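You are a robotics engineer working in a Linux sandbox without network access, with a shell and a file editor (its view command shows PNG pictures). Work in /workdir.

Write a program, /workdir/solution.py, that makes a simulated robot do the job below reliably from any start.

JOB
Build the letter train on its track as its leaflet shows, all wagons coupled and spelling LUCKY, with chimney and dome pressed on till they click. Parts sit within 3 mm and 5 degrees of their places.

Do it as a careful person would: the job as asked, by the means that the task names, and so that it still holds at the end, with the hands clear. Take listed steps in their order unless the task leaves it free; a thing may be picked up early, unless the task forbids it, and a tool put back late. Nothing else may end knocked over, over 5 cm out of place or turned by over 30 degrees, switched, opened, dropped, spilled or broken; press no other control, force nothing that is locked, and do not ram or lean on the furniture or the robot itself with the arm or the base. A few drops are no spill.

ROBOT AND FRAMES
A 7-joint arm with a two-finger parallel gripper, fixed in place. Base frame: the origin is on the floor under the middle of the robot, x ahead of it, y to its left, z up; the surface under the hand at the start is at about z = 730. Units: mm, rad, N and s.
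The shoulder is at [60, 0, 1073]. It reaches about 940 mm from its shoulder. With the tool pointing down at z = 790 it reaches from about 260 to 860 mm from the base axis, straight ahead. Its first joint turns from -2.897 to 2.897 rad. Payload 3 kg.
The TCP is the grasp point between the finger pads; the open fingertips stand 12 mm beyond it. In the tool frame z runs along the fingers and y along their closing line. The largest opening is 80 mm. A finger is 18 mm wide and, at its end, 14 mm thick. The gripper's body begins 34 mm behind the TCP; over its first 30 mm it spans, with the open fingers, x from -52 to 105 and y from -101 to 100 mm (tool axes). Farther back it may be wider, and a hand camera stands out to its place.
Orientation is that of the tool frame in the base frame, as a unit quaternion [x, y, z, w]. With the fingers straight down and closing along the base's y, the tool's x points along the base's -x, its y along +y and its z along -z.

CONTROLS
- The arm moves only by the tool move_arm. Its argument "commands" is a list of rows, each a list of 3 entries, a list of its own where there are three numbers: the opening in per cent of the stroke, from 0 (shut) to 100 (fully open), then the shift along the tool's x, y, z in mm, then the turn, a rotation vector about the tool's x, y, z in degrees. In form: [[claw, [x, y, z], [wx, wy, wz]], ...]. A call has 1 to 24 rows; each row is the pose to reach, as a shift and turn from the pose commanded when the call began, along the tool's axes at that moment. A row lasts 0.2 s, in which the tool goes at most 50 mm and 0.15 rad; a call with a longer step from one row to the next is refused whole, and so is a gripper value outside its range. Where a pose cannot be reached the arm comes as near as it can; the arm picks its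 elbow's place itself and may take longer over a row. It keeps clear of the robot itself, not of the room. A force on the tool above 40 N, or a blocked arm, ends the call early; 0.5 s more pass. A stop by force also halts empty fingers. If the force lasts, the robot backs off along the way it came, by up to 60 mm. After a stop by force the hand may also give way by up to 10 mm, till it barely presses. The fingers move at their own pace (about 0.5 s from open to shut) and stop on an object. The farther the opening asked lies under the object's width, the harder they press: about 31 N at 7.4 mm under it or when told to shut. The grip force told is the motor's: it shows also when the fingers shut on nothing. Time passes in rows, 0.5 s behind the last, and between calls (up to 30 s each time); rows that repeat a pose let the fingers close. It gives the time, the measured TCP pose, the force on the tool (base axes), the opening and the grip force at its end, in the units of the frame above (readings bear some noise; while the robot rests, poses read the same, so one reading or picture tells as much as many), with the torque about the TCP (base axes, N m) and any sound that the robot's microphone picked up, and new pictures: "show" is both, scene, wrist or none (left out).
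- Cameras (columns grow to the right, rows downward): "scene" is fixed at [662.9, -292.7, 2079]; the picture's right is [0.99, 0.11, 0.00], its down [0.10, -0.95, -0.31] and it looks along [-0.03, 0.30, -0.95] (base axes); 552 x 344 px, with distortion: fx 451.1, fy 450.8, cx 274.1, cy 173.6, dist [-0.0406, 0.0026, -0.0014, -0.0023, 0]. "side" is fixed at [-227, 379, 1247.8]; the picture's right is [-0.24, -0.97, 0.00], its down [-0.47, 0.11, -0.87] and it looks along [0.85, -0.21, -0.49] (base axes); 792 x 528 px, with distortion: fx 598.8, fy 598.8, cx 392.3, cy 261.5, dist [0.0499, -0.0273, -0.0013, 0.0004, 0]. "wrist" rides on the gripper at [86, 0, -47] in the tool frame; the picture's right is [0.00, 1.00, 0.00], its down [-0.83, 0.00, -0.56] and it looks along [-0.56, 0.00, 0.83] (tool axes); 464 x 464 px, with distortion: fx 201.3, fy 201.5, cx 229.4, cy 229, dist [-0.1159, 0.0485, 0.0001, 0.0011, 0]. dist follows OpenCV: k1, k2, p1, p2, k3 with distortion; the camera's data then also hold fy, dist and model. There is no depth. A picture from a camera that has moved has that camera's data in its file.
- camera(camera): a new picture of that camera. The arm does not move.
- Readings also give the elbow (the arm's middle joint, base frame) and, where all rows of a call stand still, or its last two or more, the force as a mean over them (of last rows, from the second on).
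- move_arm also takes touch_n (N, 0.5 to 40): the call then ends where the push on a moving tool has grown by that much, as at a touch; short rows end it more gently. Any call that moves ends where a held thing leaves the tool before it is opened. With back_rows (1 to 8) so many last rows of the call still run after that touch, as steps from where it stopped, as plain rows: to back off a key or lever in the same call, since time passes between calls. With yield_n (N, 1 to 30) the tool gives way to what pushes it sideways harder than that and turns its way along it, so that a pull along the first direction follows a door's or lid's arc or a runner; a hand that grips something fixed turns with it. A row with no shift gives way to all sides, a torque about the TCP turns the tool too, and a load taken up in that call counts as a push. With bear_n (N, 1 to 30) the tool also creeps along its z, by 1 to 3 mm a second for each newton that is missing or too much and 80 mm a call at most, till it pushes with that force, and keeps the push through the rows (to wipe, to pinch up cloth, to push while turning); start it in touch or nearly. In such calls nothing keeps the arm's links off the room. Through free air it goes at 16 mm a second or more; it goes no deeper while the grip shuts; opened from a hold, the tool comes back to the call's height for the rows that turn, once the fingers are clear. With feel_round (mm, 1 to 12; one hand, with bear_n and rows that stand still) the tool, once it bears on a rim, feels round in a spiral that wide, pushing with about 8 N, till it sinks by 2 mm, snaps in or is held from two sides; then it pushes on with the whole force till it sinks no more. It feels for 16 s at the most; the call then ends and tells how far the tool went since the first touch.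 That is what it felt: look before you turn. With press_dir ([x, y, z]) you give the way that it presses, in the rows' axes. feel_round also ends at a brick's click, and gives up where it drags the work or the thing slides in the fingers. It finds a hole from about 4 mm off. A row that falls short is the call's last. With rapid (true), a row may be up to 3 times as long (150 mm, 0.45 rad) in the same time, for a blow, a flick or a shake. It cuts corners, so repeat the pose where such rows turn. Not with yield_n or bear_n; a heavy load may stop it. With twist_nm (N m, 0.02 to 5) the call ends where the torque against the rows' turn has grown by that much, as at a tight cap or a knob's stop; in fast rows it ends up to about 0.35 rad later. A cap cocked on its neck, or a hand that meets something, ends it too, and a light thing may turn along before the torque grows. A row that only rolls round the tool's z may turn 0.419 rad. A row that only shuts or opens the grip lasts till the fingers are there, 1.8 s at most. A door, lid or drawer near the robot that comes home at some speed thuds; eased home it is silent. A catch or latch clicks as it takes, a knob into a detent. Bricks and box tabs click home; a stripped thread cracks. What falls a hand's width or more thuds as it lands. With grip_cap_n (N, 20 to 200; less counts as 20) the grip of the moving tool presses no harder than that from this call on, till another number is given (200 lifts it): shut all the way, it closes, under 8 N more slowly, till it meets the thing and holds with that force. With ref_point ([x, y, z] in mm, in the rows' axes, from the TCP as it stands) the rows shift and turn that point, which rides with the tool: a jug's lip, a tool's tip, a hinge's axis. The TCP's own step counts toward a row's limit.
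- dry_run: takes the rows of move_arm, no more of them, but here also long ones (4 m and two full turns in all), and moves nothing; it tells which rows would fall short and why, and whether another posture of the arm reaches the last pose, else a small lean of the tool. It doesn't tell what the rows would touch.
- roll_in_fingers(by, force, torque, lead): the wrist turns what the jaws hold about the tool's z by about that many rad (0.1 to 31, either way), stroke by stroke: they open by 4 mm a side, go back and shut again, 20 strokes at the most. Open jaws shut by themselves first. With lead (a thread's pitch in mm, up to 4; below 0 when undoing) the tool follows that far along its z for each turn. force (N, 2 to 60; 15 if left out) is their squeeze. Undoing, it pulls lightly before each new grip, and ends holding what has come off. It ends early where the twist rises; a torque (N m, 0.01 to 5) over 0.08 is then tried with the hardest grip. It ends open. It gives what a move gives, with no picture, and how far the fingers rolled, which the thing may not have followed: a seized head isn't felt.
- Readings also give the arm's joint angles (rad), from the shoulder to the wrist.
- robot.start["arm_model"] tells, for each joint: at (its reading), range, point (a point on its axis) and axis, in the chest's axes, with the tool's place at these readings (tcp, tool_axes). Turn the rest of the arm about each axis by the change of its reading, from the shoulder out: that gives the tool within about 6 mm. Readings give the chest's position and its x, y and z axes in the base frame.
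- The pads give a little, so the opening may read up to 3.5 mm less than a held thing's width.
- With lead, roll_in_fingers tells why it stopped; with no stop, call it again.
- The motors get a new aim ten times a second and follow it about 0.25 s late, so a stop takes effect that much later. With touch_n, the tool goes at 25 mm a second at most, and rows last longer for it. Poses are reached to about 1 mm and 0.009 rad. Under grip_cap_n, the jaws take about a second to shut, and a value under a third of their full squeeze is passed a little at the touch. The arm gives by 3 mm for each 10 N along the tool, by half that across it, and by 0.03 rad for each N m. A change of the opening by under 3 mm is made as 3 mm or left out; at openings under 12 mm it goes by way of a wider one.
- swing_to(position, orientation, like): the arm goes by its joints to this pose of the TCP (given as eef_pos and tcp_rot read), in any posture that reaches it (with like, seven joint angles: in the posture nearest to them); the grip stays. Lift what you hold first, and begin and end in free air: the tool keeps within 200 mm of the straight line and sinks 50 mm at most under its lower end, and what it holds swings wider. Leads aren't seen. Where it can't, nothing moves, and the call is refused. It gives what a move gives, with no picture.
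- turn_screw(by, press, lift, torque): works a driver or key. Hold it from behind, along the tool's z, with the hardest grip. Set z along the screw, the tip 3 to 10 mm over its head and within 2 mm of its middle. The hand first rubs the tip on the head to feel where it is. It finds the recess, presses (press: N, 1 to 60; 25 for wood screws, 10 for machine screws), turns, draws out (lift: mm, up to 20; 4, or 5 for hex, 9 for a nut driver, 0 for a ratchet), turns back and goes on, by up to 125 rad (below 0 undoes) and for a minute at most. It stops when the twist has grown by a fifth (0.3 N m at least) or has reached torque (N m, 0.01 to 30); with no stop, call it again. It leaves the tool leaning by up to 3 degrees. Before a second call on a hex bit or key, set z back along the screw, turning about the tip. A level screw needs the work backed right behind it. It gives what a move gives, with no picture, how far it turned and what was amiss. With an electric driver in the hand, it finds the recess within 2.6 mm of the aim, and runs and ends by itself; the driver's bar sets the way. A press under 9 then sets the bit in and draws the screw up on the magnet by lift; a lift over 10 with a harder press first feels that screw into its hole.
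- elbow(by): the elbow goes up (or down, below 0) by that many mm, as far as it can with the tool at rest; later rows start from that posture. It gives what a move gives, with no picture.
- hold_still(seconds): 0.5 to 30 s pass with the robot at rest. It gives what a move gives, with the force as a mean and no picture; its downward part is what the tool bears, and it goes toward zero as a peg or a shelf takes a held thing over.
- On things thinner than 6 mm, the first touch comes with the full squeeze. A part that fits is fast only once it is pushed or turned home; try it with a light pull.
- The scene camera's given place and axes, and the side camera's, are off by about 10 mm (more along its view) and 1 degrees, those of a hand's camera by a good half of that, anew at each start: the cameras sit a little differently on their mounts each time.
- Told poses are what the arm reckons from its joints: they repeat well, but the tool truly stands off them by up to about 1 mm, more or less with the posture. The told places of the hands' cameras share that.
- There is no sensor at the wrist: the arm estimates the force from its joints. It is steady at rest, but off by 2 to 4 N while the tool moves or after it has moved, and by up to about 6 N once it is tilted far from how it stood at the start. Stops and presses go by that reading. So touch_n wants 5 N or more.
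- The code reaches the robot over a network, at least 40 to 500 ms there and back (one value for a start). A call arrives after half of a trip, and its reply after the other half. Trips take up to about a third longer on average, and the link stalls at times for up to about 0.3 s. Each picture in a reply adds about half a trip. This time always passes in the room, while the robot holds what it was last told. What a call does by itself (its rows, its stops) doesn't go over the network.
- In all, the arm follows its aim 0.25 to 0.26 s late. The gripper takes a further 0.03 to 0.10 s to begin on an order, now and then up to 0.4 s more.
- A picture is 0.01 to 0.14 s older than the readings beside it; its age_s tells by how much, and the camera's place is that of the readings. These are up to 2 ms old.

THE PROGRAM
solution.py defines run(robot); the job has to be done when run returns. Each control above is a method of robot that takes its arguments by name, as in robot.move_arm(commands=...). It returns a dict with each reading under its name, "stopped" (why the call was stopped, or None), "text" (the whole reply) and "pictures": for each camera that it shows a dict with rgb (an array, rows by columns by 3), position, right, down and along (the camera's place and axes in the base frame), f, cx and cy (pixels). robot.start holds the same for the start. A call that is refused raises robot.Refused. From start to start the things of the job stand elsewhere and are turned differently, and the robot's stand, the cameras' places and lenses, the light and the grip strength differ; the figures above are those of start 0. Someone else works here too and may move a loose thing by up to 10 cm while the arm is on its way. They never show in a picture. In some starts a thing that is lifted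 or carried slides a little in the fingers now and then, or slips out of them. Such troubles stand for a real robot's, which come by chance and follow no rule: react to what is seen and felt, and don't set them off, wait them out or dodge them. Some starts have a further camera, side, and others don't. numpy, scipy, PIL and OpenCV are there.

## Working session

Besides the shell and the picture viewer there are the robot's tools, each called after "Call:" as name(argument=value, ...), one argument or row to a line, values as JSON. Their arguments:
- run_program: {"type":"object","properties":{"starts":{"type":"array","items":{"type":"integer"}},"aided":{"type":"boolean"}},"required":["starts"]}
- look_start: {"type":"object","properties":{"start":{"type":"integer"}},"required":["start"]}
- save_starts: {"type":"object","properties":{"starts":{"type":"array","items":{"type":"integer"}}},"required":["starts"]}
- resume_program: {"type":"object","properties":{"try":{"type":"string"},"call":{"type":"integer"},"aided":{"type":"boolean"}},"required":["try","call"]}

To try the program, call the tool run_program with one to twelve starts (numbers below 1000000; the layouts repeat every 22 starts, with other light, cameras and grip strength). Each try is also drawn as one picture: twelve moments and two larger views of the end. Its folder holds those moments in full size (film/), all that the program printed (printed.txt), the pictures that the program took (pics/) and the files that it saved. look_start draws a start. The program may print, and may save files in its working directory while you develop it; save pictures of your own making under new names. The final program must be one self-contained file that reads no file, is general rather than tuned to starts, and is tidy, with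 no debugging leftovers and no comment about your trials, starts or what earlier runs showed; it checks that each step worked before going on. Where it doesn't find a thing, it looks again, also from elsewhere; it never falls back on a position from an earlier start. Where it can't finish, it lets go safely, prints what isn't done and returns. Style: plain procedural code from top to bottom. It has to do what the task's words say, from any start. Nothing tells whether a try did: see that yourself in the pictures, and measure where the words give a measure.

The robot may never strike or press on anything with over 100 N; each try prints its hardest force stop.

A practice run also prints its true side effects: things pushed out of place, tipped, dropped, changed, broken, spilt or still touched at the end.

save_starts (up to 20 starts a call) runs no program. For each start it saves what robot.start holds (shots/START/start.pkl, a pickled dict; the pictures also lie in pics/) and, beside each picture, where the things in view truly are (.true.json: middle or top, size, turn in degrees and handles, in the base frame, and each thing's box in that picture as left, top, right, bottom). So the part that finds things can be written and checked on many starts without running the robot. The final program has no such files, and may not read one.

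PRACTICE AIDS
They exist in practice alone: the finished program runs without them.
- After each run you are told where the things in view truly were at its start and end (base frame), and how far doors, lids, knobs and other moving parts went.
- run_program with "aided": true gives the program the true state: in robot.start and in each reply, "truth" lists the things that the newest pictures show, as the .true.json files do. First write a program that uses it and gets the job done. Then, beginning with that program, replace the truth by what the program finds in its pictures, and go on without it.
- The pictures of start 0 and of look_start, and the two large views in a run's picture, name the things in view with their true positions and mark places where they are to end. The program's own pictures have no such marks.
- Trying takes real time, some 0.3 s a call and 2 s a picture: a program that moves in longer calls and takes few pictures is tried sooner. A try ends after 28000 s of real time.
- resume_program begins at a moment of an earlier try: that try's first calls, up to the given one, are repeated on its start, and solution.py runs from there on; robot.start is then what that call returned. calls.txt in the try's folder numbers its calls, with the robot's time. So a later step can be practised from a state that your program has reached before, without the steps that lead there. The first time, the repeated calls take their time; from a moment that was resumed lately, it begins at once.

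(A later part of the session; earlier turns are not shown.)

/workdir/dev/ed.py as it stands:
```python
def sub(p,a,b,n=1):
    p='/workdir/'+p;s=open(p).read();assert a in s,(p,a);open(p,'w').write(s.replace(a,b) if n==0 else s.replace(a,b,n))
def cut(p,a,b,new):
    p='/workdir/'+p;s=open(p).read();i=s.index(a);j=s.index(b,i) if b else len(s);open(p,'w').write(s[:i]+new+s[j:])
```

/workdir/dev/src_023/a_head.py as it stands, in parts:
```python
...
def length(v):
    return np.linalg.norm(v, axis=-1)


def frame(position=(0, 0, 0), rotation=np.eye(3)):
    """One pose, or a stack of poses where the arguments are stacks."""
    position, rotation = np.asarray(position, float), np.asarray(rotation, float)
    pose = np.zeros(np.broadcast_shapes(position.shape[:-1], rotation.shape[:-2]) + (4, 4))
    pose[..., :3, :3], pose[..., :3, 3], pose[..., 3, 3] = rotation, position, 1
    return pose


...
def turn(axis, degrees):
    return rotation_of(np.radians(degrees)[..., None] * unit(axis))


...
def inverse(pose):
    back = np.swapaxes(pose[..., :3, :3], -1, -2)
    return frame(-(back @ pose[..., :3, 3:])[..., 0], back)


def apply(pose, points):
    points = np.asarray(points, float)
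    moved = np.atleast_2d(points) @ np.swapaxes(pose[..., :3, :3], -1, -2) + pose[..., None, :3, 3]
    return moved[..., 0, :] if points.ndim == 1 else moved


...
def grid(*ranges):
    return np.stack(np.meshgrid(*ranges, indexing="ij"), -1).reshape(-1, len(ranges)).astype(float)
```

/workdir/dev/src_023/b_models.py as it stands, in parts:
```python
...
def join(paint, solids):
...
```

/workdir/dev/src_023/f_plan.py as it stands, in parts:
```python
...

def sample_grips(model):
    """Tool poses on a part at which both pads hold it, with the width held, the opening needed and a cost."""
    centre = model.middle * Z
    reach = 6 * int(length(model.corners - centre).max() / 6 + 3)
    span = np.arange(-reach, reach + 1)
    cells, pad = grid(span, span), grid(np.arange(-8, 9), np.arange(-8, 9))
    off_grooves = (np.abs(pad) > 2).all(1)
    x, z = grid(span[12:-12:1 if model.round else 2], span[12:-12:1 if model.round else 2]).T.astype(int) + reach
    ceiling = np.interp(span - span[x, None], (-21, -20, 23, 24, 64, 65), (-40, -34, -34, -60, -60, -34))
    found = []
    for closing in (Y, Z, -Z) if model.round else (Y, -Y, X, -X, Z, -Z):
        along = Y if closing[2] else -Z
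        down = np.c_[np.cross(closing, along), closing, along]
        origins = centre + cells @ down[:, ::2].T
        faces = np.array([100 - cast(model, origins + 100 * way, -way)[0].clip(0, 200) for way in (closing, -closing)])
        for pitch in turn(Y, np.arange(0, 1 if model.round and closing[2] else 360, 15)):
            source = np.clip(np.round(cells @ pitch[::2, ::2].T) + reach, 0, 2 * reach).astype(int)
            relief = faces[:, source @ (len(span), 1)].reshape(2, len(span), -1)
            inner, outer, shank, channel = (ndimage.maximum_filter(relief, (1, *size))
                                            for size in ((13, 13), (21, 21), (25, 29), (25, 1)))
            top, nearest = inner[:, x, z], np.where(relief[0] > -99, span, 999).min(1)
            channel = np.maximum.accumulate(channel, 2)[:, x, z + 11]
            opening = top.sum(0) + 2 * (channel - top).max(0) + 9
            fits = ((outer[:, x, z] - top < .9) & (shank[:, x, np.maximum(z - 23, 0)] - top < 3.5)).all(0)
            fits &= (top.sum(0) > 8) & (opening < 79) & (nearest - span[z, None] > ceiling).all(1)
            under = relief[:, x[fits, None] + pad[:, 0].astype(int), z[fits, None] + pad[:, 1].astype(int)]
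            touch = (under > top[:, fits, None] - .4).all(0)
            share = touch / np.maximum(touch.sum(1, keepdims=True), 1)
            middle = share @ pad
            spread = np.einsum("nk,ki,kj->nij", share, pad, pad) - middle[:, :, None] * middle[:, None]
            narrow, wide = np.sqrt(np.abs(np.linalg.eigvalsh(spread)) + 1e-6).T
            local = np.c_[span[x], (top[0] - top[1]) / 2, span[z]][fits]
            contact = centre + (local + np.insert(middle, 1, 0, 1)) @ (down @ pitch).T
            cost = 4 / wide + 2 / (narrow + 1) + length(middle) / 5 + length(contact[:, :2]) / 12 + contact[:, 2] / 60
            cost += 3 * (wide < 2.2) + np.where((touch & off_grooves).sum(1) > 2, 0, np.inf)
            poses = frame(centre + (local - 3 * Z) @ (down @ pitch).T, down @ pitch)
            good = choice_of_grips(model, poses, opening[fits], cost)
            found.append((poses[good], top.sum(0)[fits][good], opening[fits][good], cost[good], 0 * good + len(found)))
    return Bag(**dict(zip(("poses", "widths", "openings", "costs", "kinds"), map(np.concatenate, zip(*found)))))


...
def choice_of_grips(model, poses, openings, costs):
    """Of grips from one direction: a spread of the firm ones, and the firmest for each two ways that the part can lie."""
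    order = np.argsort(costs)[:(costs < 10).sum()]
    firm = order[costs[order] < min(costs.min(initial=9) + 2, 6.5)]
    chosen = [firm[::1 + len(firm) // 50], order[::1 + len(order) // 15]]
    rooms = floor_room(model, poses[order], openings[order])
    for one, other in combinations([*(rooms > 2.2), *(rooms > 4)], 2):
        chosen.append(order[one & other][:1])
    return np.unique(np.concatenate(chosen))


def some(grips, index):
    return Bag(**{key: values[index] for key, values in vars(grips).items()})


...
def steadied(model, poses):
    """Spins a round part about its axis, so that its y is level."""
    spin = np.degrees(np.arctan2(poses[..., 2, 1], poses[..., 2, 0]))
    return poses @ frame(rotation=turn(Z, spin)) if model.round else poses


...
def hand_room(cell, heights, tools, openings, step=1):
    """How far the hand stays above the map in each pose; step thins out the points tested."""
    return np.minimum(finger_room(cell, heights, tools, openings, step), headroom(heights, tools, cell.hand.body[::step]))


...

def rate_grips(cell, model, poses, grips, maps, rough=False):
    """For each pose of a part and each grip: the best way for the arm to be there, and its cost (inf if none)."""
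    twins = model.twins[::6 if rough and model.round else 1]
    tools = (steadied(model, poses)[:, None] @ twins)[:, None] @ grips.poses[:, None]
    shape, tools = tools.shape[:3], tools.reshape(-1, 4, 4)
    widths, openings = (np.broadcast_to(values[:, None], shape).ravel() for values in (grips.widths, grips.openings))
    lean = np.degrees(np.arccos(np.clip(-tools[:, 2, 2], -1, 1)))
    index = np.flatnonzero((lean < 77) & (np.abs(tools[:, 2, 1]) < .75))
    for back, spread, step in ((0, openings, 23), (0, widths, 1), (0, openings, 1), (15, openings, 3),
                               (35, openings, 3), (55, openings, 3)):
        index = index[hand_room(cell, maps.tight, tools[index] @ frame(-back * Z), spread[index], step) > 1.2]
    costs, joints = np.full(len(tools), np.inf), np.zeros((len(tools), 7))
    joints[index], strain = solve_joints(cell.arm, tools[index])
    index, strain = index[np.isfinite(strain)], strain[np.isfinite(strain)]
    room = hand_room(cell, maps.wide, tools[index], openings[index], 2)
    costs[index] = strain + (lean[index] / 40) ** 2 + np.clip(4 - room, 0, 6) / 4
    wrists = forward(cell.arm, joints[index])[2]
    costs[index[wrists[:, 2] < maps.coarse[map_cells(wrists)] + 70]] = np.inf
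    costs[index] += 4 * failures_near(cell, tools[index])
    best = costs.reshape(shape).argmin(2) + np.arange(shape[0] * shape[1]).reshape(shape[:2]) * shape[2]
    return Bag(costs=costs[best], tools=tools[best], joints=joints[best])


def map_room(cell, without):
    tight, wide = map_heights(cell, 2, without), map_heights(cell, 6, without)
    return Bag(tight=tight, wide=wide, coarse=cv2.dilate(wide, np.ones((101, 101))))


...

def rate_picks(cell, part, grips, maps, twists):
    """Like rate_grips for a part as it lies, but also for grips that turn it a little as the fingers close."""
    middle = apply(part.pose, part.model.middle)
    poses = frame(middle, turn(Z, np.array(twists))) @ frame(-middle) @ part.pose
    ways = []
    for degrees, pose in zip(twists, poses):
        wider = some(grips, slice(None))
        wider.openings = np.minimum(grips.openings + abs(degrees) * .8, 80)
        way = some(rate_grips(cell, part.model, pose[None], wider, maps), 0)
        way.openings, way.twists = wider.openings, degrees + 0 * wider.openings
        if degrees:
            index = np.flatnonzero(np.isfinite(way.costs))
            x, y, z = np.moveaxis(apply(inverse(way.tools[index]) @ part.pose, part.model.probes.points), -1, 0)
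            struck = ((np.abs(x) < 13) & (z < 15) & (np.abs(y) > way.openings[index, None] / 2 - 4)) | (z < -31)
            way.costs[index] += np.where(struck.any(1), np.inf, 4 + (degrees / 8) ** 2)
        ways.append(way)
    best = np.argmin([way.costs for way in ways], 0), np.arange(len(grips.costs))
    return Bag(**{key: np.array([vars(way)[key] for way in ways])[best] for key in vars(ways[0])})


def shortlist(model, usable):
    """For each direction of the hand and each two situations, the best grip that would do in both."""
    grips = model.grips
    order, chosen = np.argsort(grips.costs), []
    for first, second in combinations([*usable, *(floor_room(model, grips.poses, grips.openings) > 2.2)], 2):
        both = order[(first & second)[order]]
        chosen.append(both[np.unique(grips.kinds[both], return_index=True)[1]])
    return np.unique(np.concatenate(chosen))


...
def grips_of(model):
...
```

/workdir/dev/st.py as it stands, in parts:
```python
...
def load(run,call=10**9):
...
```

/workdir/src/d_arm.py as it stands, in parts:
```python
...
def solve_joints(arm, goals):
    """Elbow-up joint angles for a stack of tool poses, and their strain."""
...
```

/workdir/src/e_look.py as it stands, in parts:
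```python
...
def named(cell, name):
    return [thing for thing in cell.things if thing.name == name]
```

```bash
cd /workdir; sed -n '/^def running_gear/,/^def /p' src/b_models.py; sed -n 195,238p src/b_models.py; cat dev/common.py | head -30; cat dev/q2.py
```

```text
def running_gear(half, axles):
    """Body, wheels and coupling pin of a vehicle; x points to the rear, and z = 0 is under the wheels."""
    solids = [box(-half, half, -18, 18, 9, 27.7), box(half, half + 13.8, -5, 5, 9, 12.2), peg(half + 9, 2.5, 12.2, 22)]
    for x, side in grid(axles, (-1, 1)):
        solids.append(lathe((x, 0, 10.9), side * Y, [(18, 10.8), (22.1, 10.8), (22.7, 10.2)], "black"))
        solids.append(patch(circle((x, side * 22.7, 10.9), Y, 4), side * Y, "pale"))
    return solids


def letter(paint, outlines, twins=(0,)):
    return {
        "track": assemble("wood", [
            box(-271.8, 271.8, -45, 45, 1.8, DECK), box(-248.4, -235.3, -29.6, 29.6, DECK, 44.9, "red"),
            box(257, 268.5, -29.5, 29.5, DECK, 32.7), patch(rect(-235.3, 245.8, 17, 24, DECK), Z, "wood"),
            patch(rect(-235.3, 245.8, -24, -17, DECK), Z, "wood")], 4, flat=True),
        "engine board": board(160, [(-92, (15, 6)), (10, (7, 10)), (99, (7, 10))]),
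        "letter board": board(190, [(x, (12, 4)) for x in range(-140, 141, 70)]),
        "leaflet": assemble("pale", [loft([[(x, 0, 0), (x, 141, 263), (x, 143, 262), (x, 2.5, 0)] for x in (-212, 212)]),
                                     box(-212, 212, 2, 140, 0, 2)], 6, flat=True),
        "chassis": assemble("red", running_gear(50.9, (-33, 0, 33)) + [
            patch(rect(-35.3, -4.7, -6.3, 6.3, 27.7), Z, "red"),
            patch(rect(23.7, 38.3, -10.3, 10.3, 27.7), Z, "red")]),
        "wagon": assemble("blue", running_gear(28, (-15, 15)) + [
            lathe((-37, 0, 0), Z, [(14, 7.25), (19, 7.25)]), box(-32, -28, -4.1, 4.1, 14, 19),
            patch(circle((-37, 0, 19), Z, 3.2), Z, "blue"), patch(rect(-12.3, 12.3, -4.3, 4.3, 27.7), Z, "blue")]),
        "boiler": assemble("green", [
            lathe((0, 0, 19.9), X, [(-30, 17), (30, 17)], count=32), box(-27.75, 27.75, -10.65, 10.65, 0, 10),
            box(-27.75, 27.75, -8, 8, 28, 37.5), peg(-18.2, 3.2, 37.5, 46), peg(10.7, 3.2, 37.5, 46),
            lathe((0, 0, 19.9), X, [(-30, 14.5), (-31, 14.5), (-32.6, 8.3)], "pale", 24)], tenon=(15, 6, 10)),
        "cab": assemble("red", [
            box(-17.85, 17.85, -18.85, 18.85, 0, 51.7), patch(rect(-7.3, 7.3, -10.3, 10.3, 51.7), Z, "red")] + [
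            patch([(x, side * 18.85, z) for x, z in bar(-11.2, 11.2, 25.5, 44.3)], side * Y, "pale")
            for side in (-1, 1)], twins=(0, 180), tenon=(7, 10, 10)),
        "roof": assemble("black", [loft([[(x, y, z) for y, z in arch] for x in (-20.9, 20.9)])],
                         twins=(0, 180), tenon=(7, 10, 8)),
        "chimney": assemble("black", [
            lathe((0, 0, 0), Z, [(0, 7.35), (19, 7.35)], count=24),
            lathe((0, 0, 0), Z, [(19, 7.35), (26.7, 10.3), (29, 10.3)], count=24), mouth], 1.5, any_turn),
        "dome": assemble("yellow", [lathe((0, 0, 0), Z, [(0, 8.5)] + crown, count=24), mouth], 1.5, any_turn),
        "L": letter("red", [bar(-16.7, -5.1, 4.5, top), bar(-5.1, 18.9, 4.5, 15.3)]),
        "U": letter("orange", [[(-12, 4.5), (12, 4.5), (6, 15.6), (-6, 15.6)]] + mirrored([
            [(9.1, 18.7), (19.9, 12.7), (19.9, top), (9.1, top)],
            [(6, 15.6), (12, 4.5), (19.9, 12.7), (9.1, 18.7)]]), (0, 180)),
        "C": letter("yellow", [
            [(-11, 4.5), (19, 4.5), (19, 15.3), (-5, 15.3)], [(-11, 4.5), (-5, 15.3), (-8, 18.3), (-19, 12.5)],
            [(-19, 12.5), (-8, 18.3), (-8, 38.9), (-19, 44.6)], [(-19, 44.6), (-8, 38.9), (-5, 41.9), (-11, top)],
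            [(-5, 41.9), (19, 41.9), (19, top), (-11, top)]]),
        "K": letter("green", [bar(-18.7, -8.1, 4.5, top), [(-10, 15.4), (19.7, top), (5.9, top), (-10, 31.5)],
                              [(7.7, 4.5), (22.7, 4.5), (-10, 37.8), (-10, 24.8)]]),
        "Y": letter("purple", [bar(-5.8, 5.8, 4.5, 24.8)] + mirrored([
            [(5.8, 24.8), (21.8, top), (9, top), (0, 35.2), (0, 24.8)]]), (0, 180)),
    }


import sys,pickle,glob,time,os,json
SRC='/workdir/src/'
for _f in sorted(glob.glob(SRC+'[a-z]*.py')): exec(compile(open(_f).read(),_f,'exec'),globals())
sys.path.insert(0,'/workdir/dev');from mont import mont
np.set_printoptions(suppress=True,linewidth=200,precision=2)
NAMES={'display track':'track','engine chassis':'chassis','engine boiler':'boiler','engine cab':'cab','cab roof':'roof','train wagon':'wagon','red letter':'L','orange letter':'U','yellow letter':'C','green letter':'K','purple letter':'Y','engine chimney':'chimney'}
SURV={int(f.split('start')[1].split('/')[0]):f for f in sorted(glob.glob('/workdir/runs/00[78]_*/survey.pkl'))}
SURV=dict(sorted(SURV.items()))
M=make_models()
def load(s):
    d=pickle.load(open(SURV[s],'rb'));V=[]
    for x in d['views']:
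        v=make_view(x['p']);v.tool=x['tool'];v.width=x['width'];V.append(v)
    return V,d['start']
def true_pose(t):
    m=M[NAMES[t['name']]];R=turn(Z,t['yaw']);return frame(np.array(t['centre'])-R@m.middle,R)
COL=np.array([(128,128,128),(40,90,130),(90,160,220),(255,255,150),(0,0,0),(0,0,255),(0,128,255),(0,230,255),(0,170,0),(255,80,0),(180,0,140),(255,255,255),(255,0,255)],np.uint8)
def canvas(lo,hi,n=900):
    im=np.full((n,n,3),255,np.uint8);lo=np.array(lo,float);hi=np.array(hi,float)
    f=lambda p:(((np.asarray(p)-lo)/(hi-lo)*(1,-1)+(0,1))*n).astype(int)
    for g in np.arange(-3,3,.5):
        x,y=f((g,g));cv2.line(im,(int(x),0),(int(x),n),(220,220,220));cv2.line(im,(0,int(y)),(n,int(y)),(220,220,220));cv2.putText(im,str(g),(int(x),n-5),0,.4,(0,0,0));cv2.putText(im,str(g),(0,int(y)),0,.4,(0,0,0))
    def put(P,c):
        for p in f(P): cv2.circle(im,(int(p[0]),int(p[1])),1,[int(a) for a in c],-1)
    return im,put
def run_views(run,ns):
    run=run if os.path.isdir(run) else glob.glob(f'/workdir/runs/{run}')[0]
    fs=sorted([f for f in glob.glob(run+'/pics/*_wrist.png') if not os.path.basename(f).startswith('000_')],key=lambda f:int(os.path.basename(f).split('_')[0]))
    shots={s['n']:s for s in pickle.load(open(run+'/shots.pkl','rb'))};st=pickle.load(open(run+'/cell.pkl','rb'))
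    s=shots[ns[-1]]
from common import *
def make_cell(s):
    d=pickle.load(open(f'/workdir/dev/cells/cell{s}.pkl','rb'));st=pickle.load(open(f'/workdir/shots/{s}/start.pkl','rb'))
    cell=Bag(things=[Bag(name=n,model=M[n],pose=p,seated=False,last_seen=None,doubtful=False,latched=False,seat=None) for n,p in d['things']],held=None,table=TABLE,arm=make_arm(st),hand=make_hand(),bench=d['bench'],shunned=[],models=M,clicked=False);note(cell,st)
    return cell
lean=lambda t:int(np.degrees(np.arccos(np.clip(-t[2,2],-1,1))))
def sim(cell,part,seat,off=None):
    txt=part.name+':'
    for hop in range(6):
        if part.pose is None: return txt+'NOPOSE'
        maps=map_room(cell,[part]);p=plan_move(cell,part,seat,maps,off)
        if (p is None or p.cost>22) and seat and hop<3:
            B=blockers(cell,part,p);txt+='blocked{'+' '.join(sim(cell,b,None,middle_of(part)) for b in B)+'}'
            if B: continue
        if p is None: txt+='FAIL';break
        pl=choose_place(cell,part,p,p.grip,maps)
        if pl is None: txt+=f'BLIND t{p.pick.twists} {p.grip.poses[0,:3,3].round()} {p.cost:.0f}';break
        new=pl.base.pose@pl.offset
        txt+=f"{'xyz'[np.abs(p.grip.poses[0,:3,1]).argmax()]}{lean(p.pick.tools)}{'t%d'%round(p.pick.twists) if p.pick.twists else ''}/{lean(new@p.grip.poses[0])}({p.cost:.0f})"
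        part.pose=new if pl.asked is seat else poses_of([p.places[pl.asked.settles+(seat is not None)]])[0]
        if pl.asked is seat or seat is None: break
        txt+=f">[{'slot' if pl.entry else round(new[2,2],1)}]"
    return txt
if __name__=='__main__':
  only=[a for a in sys.argv[1:] if not a.isdigit()]
  for s in [int(a) for a in sys.argv[1:] if a.isdigit()]:
    cell=make_cell(s);t0=time.time();o=[]
    track=cell.things[0];sh=needed_shift(cell,track)
    if sh.any():
        o.append(f'shift{sh[:2]}')
        for p in in_the_way(cell,track,sh): o.append('aside '+sim(cell,p,None))
        track.pose=track.pose@frame(sh)
    for part in list_steps(cell):
        target=seat=part.seat
        if not only or part.name in only:
            if part.name=='wagon': take_easiest(cell,part)
            txt=sim(cell,part,target)
            if '>' in txt or 'FAIL' in txt or 'NOPOSE' in txt or 'BLIND' in txt or only or 't' in txt.split(':')[1] or part.model.round: o.append(txt)
        part.pose=seat.base.pose@seat.offset;part.seated=True
    print(s,round(time.time()-t0),'s',' '.join(o),flush=True)
```

```bash
cd /workdir; cat dev/ed.py; python - <<'E'
import sys; sys.path.insert(0,'dev')
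from ed import *
import re
p='src/f_plan.py'; s=open(p).read()
s=s.replace('''def rate_grips(cell, model, poses, grips, maps, rough=False):
    """For each pose of a part and each grip: the best way for the arm to be there, and its cost (inf if none)."""
    twins = model.twins[::6 if rough and model.round else 1]
    tools = (steadied(model, poses)[:, None] @ twins)[:, None] @ grips.poses[:, None]
''','''def rate_grips(cell, model, poses, grips, maps, rough=False, askew=0):
    """For each pose of a part and each grip: the best way for the arm to be there, and its cost (inf if none)."""
    twins = model.twins[::6 if rough and model.round else 1]
    tools = (steadied(model, poses)[:, None] @ twins)[:, None] @ grips.poses[:, None]
    tools[..., :3, :3] = turn(Z, askew) @ tools[..., :3, :3]
''')
a=s.index('def rate_picks'); b=s.index('def shortlist')
s=s[:a]+'''def rate_picks(cell, part, grips, maps, twists):
    """Like rate_grips for a part as it lies, but also for grips that turn it a little as the fingers close."""
    ways = []
    for degrees in twists:
        wider = some(grips, slice(None))
        wider.openings = np.minimum(grips.openings + abs(degrees) * .8, 80)
        way = some(rate_grips(cell, part.model, part.pose[None], wider, maps, askew=degrees), 0)
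        way.openings, way.twists = wider.openings, degrees + 0 * wider.openings
        if degrees:
            index = np.flatnonzero(np.isfinite(way.costs))
            x, y, z = np.moveaxis(apply(inverse(way.tools[index]) @ part.pose, part.model.skin.points), -1, 0)
            struck = ((np.abs(x) < 13) & (z < 15) & (np.abs(y) > way.openings[index, None] / 2 - 4)) | (z < -31)
            struck |= (np.abs(x) < 10.5) & (np.abs(z - 4) < 10) & (np.abs(y) > grips.widths[index, None] / 2 + abs(degrees) / 3)
            way.costs[index] += np.where(struck.any(1), np.inf, 4 + (degrees / 8) ** 2)
        ways.append(way)
    best = np.argmin([way.costs for way in ways], 0), np.arange(len(grips.costs))
    return Bag(**{key: np.array([vars(way)[key] for way in ways])[best] for key in vars(ways[0])})


'''+s[b:]
open(p,'w').write(s)
E
cat > dev/q13.py <<'E'
from st import *
for call in (282,320):
    cell,steps=load('028_start231',call)
    w=max(named(cell,'wagon'),key=lambda w:w.pose[0,3]);w.seated=False
    print(w.pose.round(2), len(w.model.skin.points))
    g=grips_of(w.model);maps=map_room(cell,[w])
    for tw in (0,-8,8,-16,16,-24,24):
        t0=time.time();p=rate_picks(cell,w,g,maps,(tw,))
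        ok=np.flatnonzero(np.isfinite(p.costs))
        print(tw,len(ok),round(time.time()-t0,2))
        for i in ok[np.argsort((p.costs+g.costs)[ok])][:4]: print('   ',g.poses[i,:3,3].round(1),g.poses[i,:3,2].round(2),g.poses[i,:3,1].round(1),g.widths[i].round(1),g.openings[i].round(1),g.costs[i].round(1),p.costs[i].round(1))
i=np.flatnonzero(g.widths<16)
print(len(g.costs),len(i))
for k in i:
  if g.poses[k,1,1]>.9 and g.poses[k,0,3]>0: print(g.poses[k,:3,3].round(1),g.poses[k,:3,2].round(2),g.widths[k].round(1),g.openings[k].round(1),g.costs[k].round(1))
E
cd dev; python q13.py
```

```text
def sub(p,a,b,n=1):
    p='/workdir/'+p;s=open(p).read();assert a in s,(p,a);open(p,'w').write(s.replace(a,b) if n==0 else s.replace(a,b,n))
def cut(p,a,b,new):
    p='/workdir/'+p;s=open(p).read();i=s.index(a);j=s.index(b,i) if b else len(s);open(p,'w').write(s[:i]+new+s[j:])
[[ -0.4    0.87   0.27 944.03]
 [ -0.76  -0.48   0.43 114.44]
 [  0.51  -0.04   0.86 739.82]
 [  0.     0.     0.     1.  ]] 3135
0 0 0.13
-8 0 0.13
8 0 0.13
-16 0 0.13
16 0 0.11
-24 0 0.1
24 0 0.1
[[ -0.69   0.71   0.13 957.44]
 [ -0.69  -0.71   0.14 125.54]
 [  0.19   0.     0.98 732.63]
 [  0.     0.     0.     1.  ]] 3135
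0 0 0.19
-8 0 0.18
8 0 0.17
-16 0 0.15
16 0 0.15
-24 0 0.15
24 0 0.13
5718 22
[42.   0.   6.9] [ 0.  0. -1.] 10.0 19.0 7.8
[41.7  0.   7.5] [-0.71  0.   -0.71] 10.0 54.4 7.2
[45.8  0.  12.6] [-0.87  0.   -0.5 ] 10.0 19.0 7.1
[43.1  0.  19.2] [-0.97  0.   -0.26] 10.0 45.0 7.8
[41.   0.  15.9] [-1.  0. -0.] 10.0 45.0 6.5
[45.   0.  17.9] [-1.  0. -0.] 10.0 19.0 7.8
[43.8  0.  11.7] [-0.87  0.    0.5 ] 10.0 45.0 6.6
[41.5  0.   2. ] [-0.5   0.    0.87] 10.0 54.4 7.3
[40.   0.  14.9] [-0.  0.  1.] 10.0 19.0 7.3
```

```bash
cd /workdir; sed -n '/^def assemble/,/^def /p' src/b_models.py; python - <<'E'
import sys; sys.path.insert(0,'dev')
from ed import *
sub('src/f_plan.py','''    for closing in (Y, Z, -Z) if model.round else (Y, -Y, X, -X, Z, -Z):
''','''    slanted = turn(Z, np.array([30, 60, 120, 150, 210, 240, 300, 330])) @ Y if model.pin else ()
    for closing in (Y, Z, -Z) if model.round else (Y, -Y, X, -X, Z, -Z, *slanted):
''')
E
grep -n "high\[0\] - 4.8\|\.pin\b" src/*.py
```

```text
def assemble(paint, solids, spacing=2.0, twins=(0,), flat=False, tenon=None, slots=()):
    """A model of several solids. twins are the turns about z that leave it the same.

    A flat thing stays level on the table, and is known by the table around it too.
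    A tenon is given by its half length, half width and depth.
    """
    solids = solids + ([plug(*tenon)] if tenon else [])
    model = join(paint, solids)
    model.tenon, model.slots, model.grips = tenon and tenon[:2], slots, None
    model.flat, model.twins, model.round = flat, frame(rotation=turn(Z, np.array(twins))), len(twins) > 2
    model.edges = sample_edges(model, solids, spacing)
    model.skin = sample_skin(model, 1.8)
    model.probes = sample_skin(model, np.sqrt(model.skin.areas.sum() / 420))
    (x0, y0, _), (x1, y1, _) = model.low - 25, model.high + 25
    model.aspects = sample_aspects(join(paint, solids + [box(x0, x1, y0, y1, -1, 0, "table")] * flat), 400 if flat else 128)
    return model


def running_gear(half, axles):
src/f_plan.py:16:    slanted = turn(Z, np.array([30, 60, 120, 150, 210, 240, 300, 330])) @ Y if model.pin else ()
src/g_work.py:98:    return (apply(inverse(pose) @ ahead.pose, (ahead.model.high[0] - 4.8, 0, 0)) + 37 * X) * (1, 1, 0)
```

```bash
cd /workdir; python - <<'E'
import sys; sys.path.insert(0,'dev')
from ed import *
sub('src/f_plan.py','''    slanted = turn(Z, np.array([30, 60, 120, 150, 210, 240, 300, 330])) @ Y if model.pin else ()
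    for closing in (Y, Z, -Z) if model.round else (Y, -Y, X, -X, Z, -Z, *slanted):
''','''    for closing, thinnest, thickest in closing_lines(model):
''')
sub('src/f_plan.py','''def sample_grips(model):''','''def closing_lines(model):
    """The lines along which the fingers may close on a part, each with the least and most that they may hold there.

    A vehicle, which has no tenon, can also be taken by its coupling from any side.
    """
    lines = [(line, 8, 80) for line in ((Y, Z, -Z) if model.round else (Y, -Y, X, -X, Z, -Z))]
    slants = () if model.round or model.tenon else (30, 60, 120, 150, 210, 240, 300, 330)
    return lines + [(turn(Z, degrees) @ Y, 4.5, 15) for degrees in slants]


def sample_grips(model):''')
sub('src/f_plan.py','''(top.sum(0) > 8) & (opening < 79)''','''(top.sum(0) > thinnest) & (top.sum(0) < thickest) & (opening < 79)''')
sub('src/f_plan.py','''[:(costs < 10).sum()]''','''[:(costs < max(10, costs.min(initial=12) + 2)).sum()]''')
E
cd dev; sed -i 's/^for call in/t0=time.time();grips_of(M["wagon"]);print(time.time()-t0)\nfor call in/; s/if g.poses\[k,1,1\]>.9 and g.poses\[k,0,3\]>0/if .8<g.poses[k,1,1]<.9 and g.poses[k,0,1]>0/' q13.py; python q13.py
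```

```text
2.5806798934936523
[[ -0.4    0.87   0.27 944.03]
 [ -0.76  -0.48   0.43 114.44]
 [  0.51  -0.04   0.86 739.82]
 [  0.     0.     0.     1.  ]] 3135
0 0 0.14
-8 0 0.15
8 0 0.12
-16 0 0.13
16 0 0.09
-24 0 0.1
24 0 0.12
[[ -0.69   0.71   0.13 957.44]
 [ -0.69  -0.71   0.14 125.54]
 [  0.19   0.     0.98 732.63]
 [  0.     0.     0.     1.  ]] 3135
0 0 0.2
-8 0 0.15
8 0 0.17
-16 0 0.18
16 0 0.17
-24 0 0.17
24 0 0.14
5766 42
```

```bash
cd /workdir/dev; cat > q14.py <<'E'
from st import *
for call in (282,320):
    cell,steps=load('028_start231',call)
    w=max(named(cell,'wagon'),key=lambda w:w.pose[0,3]);w.seated=False
    maps=map_room(cell,[w]);pts=apply(w.pose,w.model.skin.points)
    print('tongue tip',apply(w.pose,(41.8,0,10.6)),'radial',length((apply(w.pose,(41.8,0,10.6))-cell.arm.shoulder)[:2]))
    for tw in (0,-8,-16,-24,-32,-40):
      row=[]
      for pitch in (-15,0,15,30,45,60):
        best=None
        for x,z in product(np.arange(38,54,1.),np.arange(4,26,1.)):
            R=turn(Y,-90-pitch)@turn(Z,0)
            g=frame((x,0,z),R)
            # overlap area of the pad on the tongue
            T=grid(np.arange(28.5,41.8,1),[0],np.arange(9.5,12.2,1));l=apply(inverse(g),T)
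            area=((np.abs(l[:,0])<8.5)&(l[:,2]<11.5)&(l[:,2]>-5.5)).sum()
            if area<12: continue
            t=w.pose@g;t[:3,:3]=turn(Z,tw)@t[:3,:3]
            a,b,c=apply(inverse(t),pts).T
            if ((np.abs(a)<10.5)&(np.abs(c-4)<9.5)&(np.abs(b)>5.5+abs(tw)/4)).any(): continue
            if hand_room(cell,maps.tight,t[None],np.array([24.]))[0]<1.2: continue
            if best is None or area>best[0]: best=(area,x,z,t)
        if best:
            s=min(solve_joints(cell.arm,(best[3]@frame(rotation=turn(Z,sp)))[None])[1][0] for sp in (0,180))
            row.append(f'p{pitch} a{best[0]} ({best[1]:.0f},{best[2]:.0f}) s{s:.1f}')
      print(tw,' | '.join(row))
E
python q14.py
```

```text
tongue tip [930.22  87.   770.08] radial 874.5423159786022
0 p0 a36 (42,17) sinf | p15 a33 (44,7) sinf | p30 a32 (45,9) sinf | p45 a32 (45,12) sinf | p60 a34 (41,11) sinf
-8 p0 a30 (44,17) sinf | p15 a27 (46,7) sinf | p30 a26 (47,9) sinf | p45 a26 (47,13) sinf | p60 a25 (41,6) sinf
-16 p0 a21 (47,17) s2.0 | p15 a18 (48,10) sinf | p30 a20 (49,9) sinf | p45 a20 (49,13) sinf | p60 a17 (48,14) sinf
-24 p0 a15 (49,17) s1.4
-32 
-40 
tongue tip [929.9   98.   751.14] radial 875.393231152917
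0 
-8 
-16 
-24 
-32 
-40 
```

```bash
cd /workdir; python - <<'E'
import sys; sys.path.insert(0,'dev')
from ed import *
cut('src/f_plan.py','def closing_lines','def sample_grips','')
sub('src/f_plan.py','''    for closing, thinnest, thickest in closing_lines(model):
''','''    for closing in (Y, Z, -Z) if model.round else (Y, -Y, X, -X, Z, -Z):
''')
sub('src/f_plan.py','''(top.sum(0) > thinnest) & (top.sum(0) < thickest) & (opening < 79)''','''(top.sum(0) > 8) & (opening < 79)''')
sub('src/f_plan.py','''[:(costs < max(10, costs.min(initial=12) + 2)).sum()]''','''[:(costs < 10).sum()]''')
sub('src/f_plan.py','''            cost += 3 * (wide < 2.2) + np.where((touch & off_grooves).sum(1) > 2, 0, np.inf)
''','''            cost += 3 * (wide < 2.2) + np.where((touch & off_grooves).sum(1) > 2, 0, np.inf)
            cost += 10 * (cost > 10)
''')
sub('src/f_plan.py','''    """Of grips from one direction: a spread of the firm ones, and the firmest for each two ways that the part can lie."""''',
'''    """Of grips from one direction: a spread of the firm ones and of the slim ones, and the firmest for each two rests."""''')
sub('src/f_plan.py','''    chosen = [firm[::1 + len(firm) // 50], order[::1 + len(order) // 15]]
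''','''    slim = np.flatnonzero((openings < 20) & (costs < 22))
    chosen = [firm[::1 + len(firm) // 50], order[::1 + len(order) // 15], slim[::1 + len(slim) // 20]]
''')
E
cd dev; sed -i 's/if .8<g.poses\[k,1,1\]<.9 and g.poses\[k,0,1\]>0/if g.poses[k,1,1]>.9 and g.poses[k,0,2]<-.9/' q13.py; python q13.py
```

```text
1.091602087020874
[[ -0.4    0.87   0.27 944.03]
 [ -0.76  -0.48   0.43 114.44]
 [  0.51  -0.04   0.86 739.82]
 [  0.     0.     0.     1.  ]] 3135
0 0 0.16
-8 0 0.15
8 0 0.14
-16 0 0.14
16 0 0.13
-24 0 0.12
24 0 0.12
[[ -0.69   0.71   0.13 957.44]
 [ -0.69  -0.71   0.14 125.54]
 [  0.19   0.     0.98 732.63]
 [  0.     0.     0.     1.  ]] 3135
0 0 0.17
-8 0 0.16
8 0 0.16
-16 0 0.17
16 0 0.16
-24 0 0.15
24 0 0.13
6089 393
[48.6  0.   6.2] [-0.97  0.   -0.26] 10.0 19.0 21.8
[46.7  0.   5.7] [-0.97  0.   -0.26] 10.0 19.0 21.0
[44.8  0.   5.2] [-0.97  0.   -0.26] 10.0 19.0 7.6
[48.1  0.   8.1] [-0.97  0.   -0.26] 10.0 19.0 21.4
[46.2  0.   7.6] [-0.97  0.   -0.26] 10.0 19.0 7.6
[44.3  0.   7.1] [-0.97  0.   -0.26] 10.0 19.0 7.1
[47.6  0.  10.1] [-0.97  0.   -0.26] 10.0 19.0 21.1
[45.7  0.   9.5] [-0.97  0.   -0.26] 10.0 19.0 7.3
[45.2  0.  11.5] [-0.97  0.   -0.26] 10.0 19.0 7.1
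[46.1  0.  15.9] [-0.97  0.   -0.26] 10.0 19.0 21.1
[45.5  0.  17.8] [-0.97  0.   -0.26] 10.0 19.0 21.3
[45.   0.  19.7] [-0.97  0.   -0.26] 10.0 19.0 21.6
[43.1  0.  19.2] [-0.97  0.   -0.26] 10.0 45.0 7.8
[47.   0.   3.9] [-1.  0. -0.] 10.0 19.0 21.6
[45.   0.   3.9] [-1.  0. -0.] 10.0 19.0 7.8
[43.   0.   3.9] [-1.  0. -0.] 10.0 19.0 7.3
[47.   0.   5.9] [-1.  0. -0.] 10.0 19.0 21.3
[45.   0.   5.9] [-1.  0. -0.] 10.0 19.0 7.5
[43.   0.   5.9] [-1.  0. -0.] 10.0 19.0 6.9
[47.   0.   7.9] [-1.  0. -0.] 10.0 19.0 21.1
[45.   0.   7.9] [-1.  0. -0.] 10.0 19.0 7.2
[43.   0.   7.9] [-1.  0. -0.] 10.0 19.0 6.6
[47.   0.  13.9] [-1.  0. -0.] 10.0 19.0 21.1
[45.   0.  13.9] [-1.  0. -0.] 10.0 19.0 7.2
[43.   0.  13.9] [-1.  0. -0.] 10.0 19.0 6.6
[47.   0.  15.9] [-1.  0. -0.] 10.0 19.0 21.3
[45.   0.  15.9] [-1.  0. -0.] 10.0 19.0 7.5
[43.   0.  15.9] [-1.  0. -0.] 10.0 19.0 6.9
[41.   0.  15.9] [-1.  0. -0.] 10.0 45.0 6.5
[47.   0.  17.9] [-1.  0. -0.] 10.0 19.0 21.6
[45.   0.  17.9] [-1.  0. -0.] 10.0 19.0 7.8
[43.   0.  17.9] [-1.  0. -0.] 10.0 19.0 7.3
[45.4  0.   1.7] [-0.97  0.    0.26] 10.0 19.0 21.8
[41.5  0.   2.7] [-0.97  0.    0.26] 10.0 19.0 7.3
[44.   0.   4.2] [-0.97  0.    0.26] 10.0 19.0 20.6
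[46.4  0.   5.6] [-0.97  0.    0.26] 10.0 19.0 21.2
[42.6  0.   6.6] [-0.97  0.    0.26] 10.0 19.0 6.6
[43.6  0.  10.5] [-0.97  0.    0.26] 10.0 19.0 6.5
[46.1  0.  11.9] [-0.97  0.    0.26] 10.0 19.0 20.4
[48.5  0.  13.3] [-0.97  0.    0.26] 10.0 19.0 21.4
[44.6  0.  14.3] [-0.97  0.    0.26] 10.0 19.0 7.1
[47.1  0.  15.7] [-0.97  0.    0.26] 10.0 19.0 21.1
```

```bash
cd /workdir; python - <<'E'
import sys; sys.path.insert(0,'dev')
from ed import *
cut('src/f_plan.py','            struck = ((np.abs(x) < 13)','            way.costs[index] +=','''            free = np.minimum(grips.widths[index, None] + 1 + abs(degrees) * .8, 72) / 2 + 3 * (z < -10)
            struck = ((np.abs(x) < 12) & (z < 13.3) & (np.abs(y) > free)) | (z < -31)
''')
E
cd dev; python q13.py | head -24;  (python q2.py 0 1 2 3 4 5 6 7 8 9 10 > /tmp/qa.txt 2>&1 &  python q2.py 11 12 13 14 15 16 17 18 19 20 21 > /tmp/qb.txt 2>&1; wait); cat /tmp/qa.txt /tmp/qb.txt
```

```text
1.2364258766174316
[[ -0.4    0.87   0.27 944.03]
 [ -0.76  -0.48   0.43 114.44]
 [  0.51  -0.04   0.86 739.82]
 [  0.     0.     0.     1.  ]] 3135
0 0 0.18
-8 0 0.18
8 0 0.16
-16 4 0.16
    [48.6  0.   6.2] [-0.97  0.   -0.26] [0. 1. 0.] 10.0 19.0 21.8 11.6
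    [47.   0.  15.9] [-1.  0. -0.] [0. 1. 0.] 10.0 19.0 21.3 12.4
    [47.   0.  17.9] [-1.  0. -0.] [0. 1. 0.] 10.0 19.0 21.6 12.2
    [47.   0.  13.9] [-1.  0. -0.] [0. 1. 0.] 10.0 19.0 21.1 12.8
16 0 0.15
-24 0 0.12
24 0 0.14
[[ -0.69   0.71   0.13 957.44]
 [ -0.69  -0.71   0.14 125.54]
 [  0.19   0.     0.98 732.63]
 [  0.     0.     0.     1.  ]] 3135
0 0 0.19
-8 0 0.18
8 0 0.17
-16 0 0.16
0 32 s chimney:y22/59(7) dome:y16/15(4)
1 22 s chimney:y37/45(11) dome:y1/0(3)
2 37 s chimney:y21/59(12) dome:y2/0(3) C:x2/2(21)>[-0.0]x32/60(14)>[slot]y0/0(2)
3 20 s shift[-70.   0.] wagon:x50/44(16)>[1.0]y14/15(3) chimney:y23/60(7) dome:y1/0(3)
4 23 s wagon:x4/29(13)>[1.0]y29/30(5) chimney:y23/60(7) dome:y0/0(3) C:y45/45(16)>[slot]y0/0(2)
5 25 s shift[-100.    0.] chimney:y14/53(16)>[-0.4]y23/60(7) dome:y0/0(3)
6 26 s wagon:x11/15(11)>[1.0]y0/0(3) chimney:y23/59(7) dome:y2/0(3) Y:x2/2(15)>[-0.0]x62/29(9)
7 21 s wagon:y29/30(13)>[1.0]y14/15(4) chimney:y14/30(5) dome:y1/0(3)
8 19 s shift[240.   0.] wagon:x15/14(11)>[1.0]y0/0(2) chimney:y23/60(7) dome:y14/15(6)
9 25 s wagon:y30/29(12)>[1.0]y0/0(3) chimney:y6/74(7) dome:y0/0(4) U:x13/12(21)>[-0.0]x47/45(7)
10 28 s chimney:y22/59(7) dome:y0/0(4) C:x13/12(16)>[-0.0]x62/30(10)
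11 64 s shift[-180.    0.] wagon:blocked{C:x29/62(12)}blocked{}BLIND t-16.0 [47.  0. 16.] 94 chimney:z6/6(15)>[0.1]y23/60(7) dome:y0/0(3)
12 29 s chimney:y7/75(8) dome:y30/33(12)>[0.9]y0/0(3)
13 34 s shift[-140.    0.] aside Y:x13/44(9) aside chimney:y14/53(7) wagon:y44/45(16)>[1.0]y15/14(3) chimney:y23/59(7) dome:y0/0(3)
14 25 s wagon:x15/15(10)>[1.0]y0/0(2) chimney:y39/45(13) dome:y1/0(4)
15 17 s chimney:y23/60(6) dome:y0/0(4)
16 19 s shift[  0. -40.] aside L:x12/12(7) chimney:y6/75(7) dome:y3/0(6)
17 25 s shift[160.   0.] chimney:y23/60(7) dome:y1/0(4) C:x30/29(11)>[slot]y0/0(2)
18 44 s boiler:x4/5(10)>[0.4]x54/14(5) chimney:y21/60(7) dome:y18/14(22)>[-0.5]y29/33(12)>[0.9]y0/0(3)
19 35 s chimney:y22/59(6) dome:y15/11(17)>[0.9]y0/0(3) C:x2/2(19)>[-0.0]x32/59(13)>[slot]y0/0(2)
20 32 s chimney:y51/29(9) dome:y17/11(17)>[0.9]y0/0(4) Y:x34/2(16)>[-0.0]x62/30(9)
21 30 s wagon:x14/14(11)>[1.0]y0/0(2) chimney:y22/60(7) dome:y47/15(11) K:x3/60(15)>[slot]y0/0(2)
```

```bash
cd /workdir; sed -n '/^def rate_picks/,/^def shortlist/p' src/f_plan.py; ls runs | tail -3
```

```text
def rate_picks(cell, part, grips, maps, twists):
    """Like rate_grips for a part as it lies, but also for grips that turn it a little as the fingers close."""
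    ways = []
    for degrees in twists:
        wider = some(grips, slice(None))
        wider.openings = np.minimum(grips.openings + abs(degrees) * .8, 80)
        way = some(rate_grips(cell, part.model, part.pose[None], wider, maps, askew=degrees), 0)
        way.openings, way.twists = wider.openings, degrees + 0 * wider.openings
        if degrees:
            index = np.flatnonzero(np.isfinite(way.costs))
            x, y, z = np.moveaxis(apply(inverse(way.tools[index]) @ part.pose, part.model.skin.points), -1, 0)
            free = np.minimum(grips.widths[index, None] + 1 + abs(degrees) * .8, 72) / 2 + 3 * (z < -10)
            struck = ((np.abs(x) < 12) & (z < 13.3) & (np.abs(y) > free)) | (z < -31)
            way.costs[index] += np.where(struck.any(1), np.inf, 4 + (degrees / 8) ** 2)
        ways.append(way)
    best = np.argmin([way.costs for way in ways], 0), np.arange(len(grips.costs))
    return Bag(**{key: np.array([vars(way)[key] for way in ways])[best] for key in vars(ways[0])})


def shortlist(model, usable):
028_start235
028_start237
028_start241
```

```bash
cd /workdir; awk '/^== dome/{n++} n==1' runs/028_start224/log.txt | grep -v "settle\|refit" | head -90 | cut -c1-170; grep -n "REVIEW" runs/028_start224/log.txt | cut -c1-420
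```

```text
== dome #426 t894 real 1347
  examine dome #426
    travel True [0.3 0.3] q [ 1.87  0.44  0.    2.26  0.02  0.48 -2.86] now [ 0.9   0.74  0.93  2.19 -0.94  0.73 -2.22]
   -> True [-97.7 517.8 756.6] up [-0.01  0.02  1.  ] [0.14 0.33 0.45] [ 1.7  0.3 17.7]
  plan dome cost 3.3 y[0. 1. 0.] z[ 0.  0. -1.] at[ 1.   0.  14.6] w17.1 o26 tw0 lean 1 q[ 1.87  0.56  0.    2.21  0.05  0.38 -2.01] places 1 2.6s
  pick #432
    travel True [0.6 0.4] q [ 1.87  0.56  0.    2.21  0.05  0.38 -2.01] now [ 1.04  0.69  0.76  2.17 -0.82  0.61 -1.44]
    #437 t920 move_arm z761.6 F[-1.1  1.7 -1. ] w26.2  
   -> True width 15.9 for 17.1
  in hand True [-0.17 -0.23 -0.26] [ 0.   0.1 -0. ]
  place boiler [11. -0. 41.] up[ 0. -0.  1.] lean 1 q[ 1.56  0.8  -0.    1.5  -0.01  0.86 -1.42]
  lower #440
    in hand True [0.15 0.09 0.25] [-0.  -0.1 -0. ]
    in hand True [ 0.01 -0.11  0.02] [-0.  0.  0.]
    #450 t941 move_arm z836.5 F[-2.2 -0.1  0.4] w15.9 stopped in row 4: the force on the tool changed by as much a 
    in hand True [0.17 0.51 0.24] [ 0. -0.  0.]
    #458 t954 move_arm z836.5 F[-1.   0.1 -0.5] w15.9 stopped in row 6: the force on the tool changed by as much a 
    in hand True [-0.29 -0.36 -0.49] [-0.  -0.2 -0. ]
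    #465 t964 move_arm z836.5 F[-0.5 -0.8 -0.1] w15.9 stopped in row 6: the force on the tool changed by as much a 
    in hand True [0.12 0.05 0.21] [0.  0.1 0. ]
    #469 t970 move_arm z836.3 F[-1.6  1.4  0.2] w15.9 stopped in row 6: the force on the tool changed by as much a 
    in hand True [0.   0.15 0.03] [-0.   0.1  0. ]
    #477 t983 move_arm z836.5 F[-0.5  0.6  0.6] w15.9 stopped in row 7: the force on the tool changed by as much a 
    in hand True [-0.09 -0.44 -0.16] [ 0.1 -0.  -0. ]
    #483 t992 move_arm z836.4 F[-0.3  1.4  0.4] w15.9 stopped in row 7: the force on the tool changed by as much a 
    in hand True [-0.02  0.16 -0.04] [-0. -0.  0.]
    #491 t1005 move_arm z836.4 F[-0.3 -0.1 -0.1] w15.9 stopped in row 6: the force on the tool changed by as much a 
    in hand True [0.18 0.16 0.31] [-0.1 -0.  -0. ]
    #498 t1016 move_arm z836.3 F[-0.7  0.8  0.4] w15.9 stopped in row 6: the force on the tool changed by as much a 
   -> False [ 2.34  0.57 14.66] [-0.   0.  -0.3]
  in hand True [ 0.05 -0.17  0.1 ] [0.  0.1 0. ]
  place letter board [169. -74.  17.] up[-0.  0.  1.] lean 0 q[ 0.67  1.1  -0.    1.15 -0.    0.9   1.45]
  lower #500
    in hand True [-0.08 -0.15 -0.13] [-0.  -0.1 -0. ]
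    in hand True [-0.17 -0.01 -0.29] [ 0. -0.  0.]
    #508 t1037 move_arm z761.4 F[-0.2  1.5 -0.8] w15.9  
   -> True [-0.08 -0.42 -0.26] [0.5 0.1 0.4]
  let_go #508
== FAILED
review #510
  find_track #510
    travel True [0.6 0.5] q [ 1.54  0.58  0.01  1.82  0.42  0.56 -1.14] now [ 0.88  0.75  0.73  1.81 -0.4   0.56 -0.62]
   -> True
  track moved [ 0.01  0.2  -0.07] [ 0.  0. -0.] at [-16.23  -7.71  -0.05] [-0.2 -0.   1.5]
  rolled chassis by 0.0 to -0.1 4.5s
  rolled wagon by -0.7 to -0.6 1.4s
  rolled wagon by 1.0 to -0.0 0.9s
  rolled wagon by 1.0 to 0.0 1.0s
  rolled wagon by 0.0 to 0.0 1.1s
  rolled wagon by 0.0 to 0.1 0.9s
  travel True [1.  0.4] q [ 1.58  0.65  0.    1.63  0.    0.92 -3.13] now [ 0.94  0.84  0.8   1.59 -0.67  1.06 -2.77]
REVIEW chassis [-0.1 -0.5 -0.6] | wagon [-0.3  0.  -0.3] | wagon [-0.   0.1 -0.2] | wagon [-0.1  0.2 -0.4] | wagon [ 0.  -0.2 -0.3] | wagon [ 0.5 -0.2 -0.4] | boiler [0.5
486:REVIEW chassis [-0.1 -0.5 -0.6] | wagon [-0.3  0.  -0.3] | wagon [-0.   0.1 -0.2] | wagon [-0.1  0.2 -0.4] | wagon [ 0.  -0.2 -0.3] | wagon [ 0.5 -0.2 -0.4] | boiler [0.5 0.4 1.2] | cab [-0.3  0.1  0.6] | roof [0.4 0.1 1. ] | chimney [-0.3  1.1  0.4] | dome NO [ 582.9 -249.9  -60.4] | L NO [ 309.1 -126.5  -29.2] | U NO [320.1 -32.1 -36.7] | C NO [316.  -43.6 -36.5] | K NO [ -52.5 -121.8  -29.4] | Y NO [ -57.6 -12
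846:REVIEW chassis [-0.1  0.4 -0.3] | wagon [-0.1  0.3 -0. ] | wagon [0.2 0.4 0.1] | wagon [-0.2  0.4 -0. ] | wagon [-0.  -0.4  0.2] | wagon [-0.1 -0.2  0.2] | boiler [ 0.2 -0.1  0.9] | cab [-0.4  0.5  0.3] | roof [0.1 0.2 1.1] | chimney [-0.3  0.5  0.1] | dome [-0.1 -0.1  0.5] | L [0.1 0.2 0.7] | U [0.2 0.2 0.6] | C [0.1 0.1 0.8] | K [0.4 0.2 0.6] | Y [-0.2 -0.3  0.4]
```

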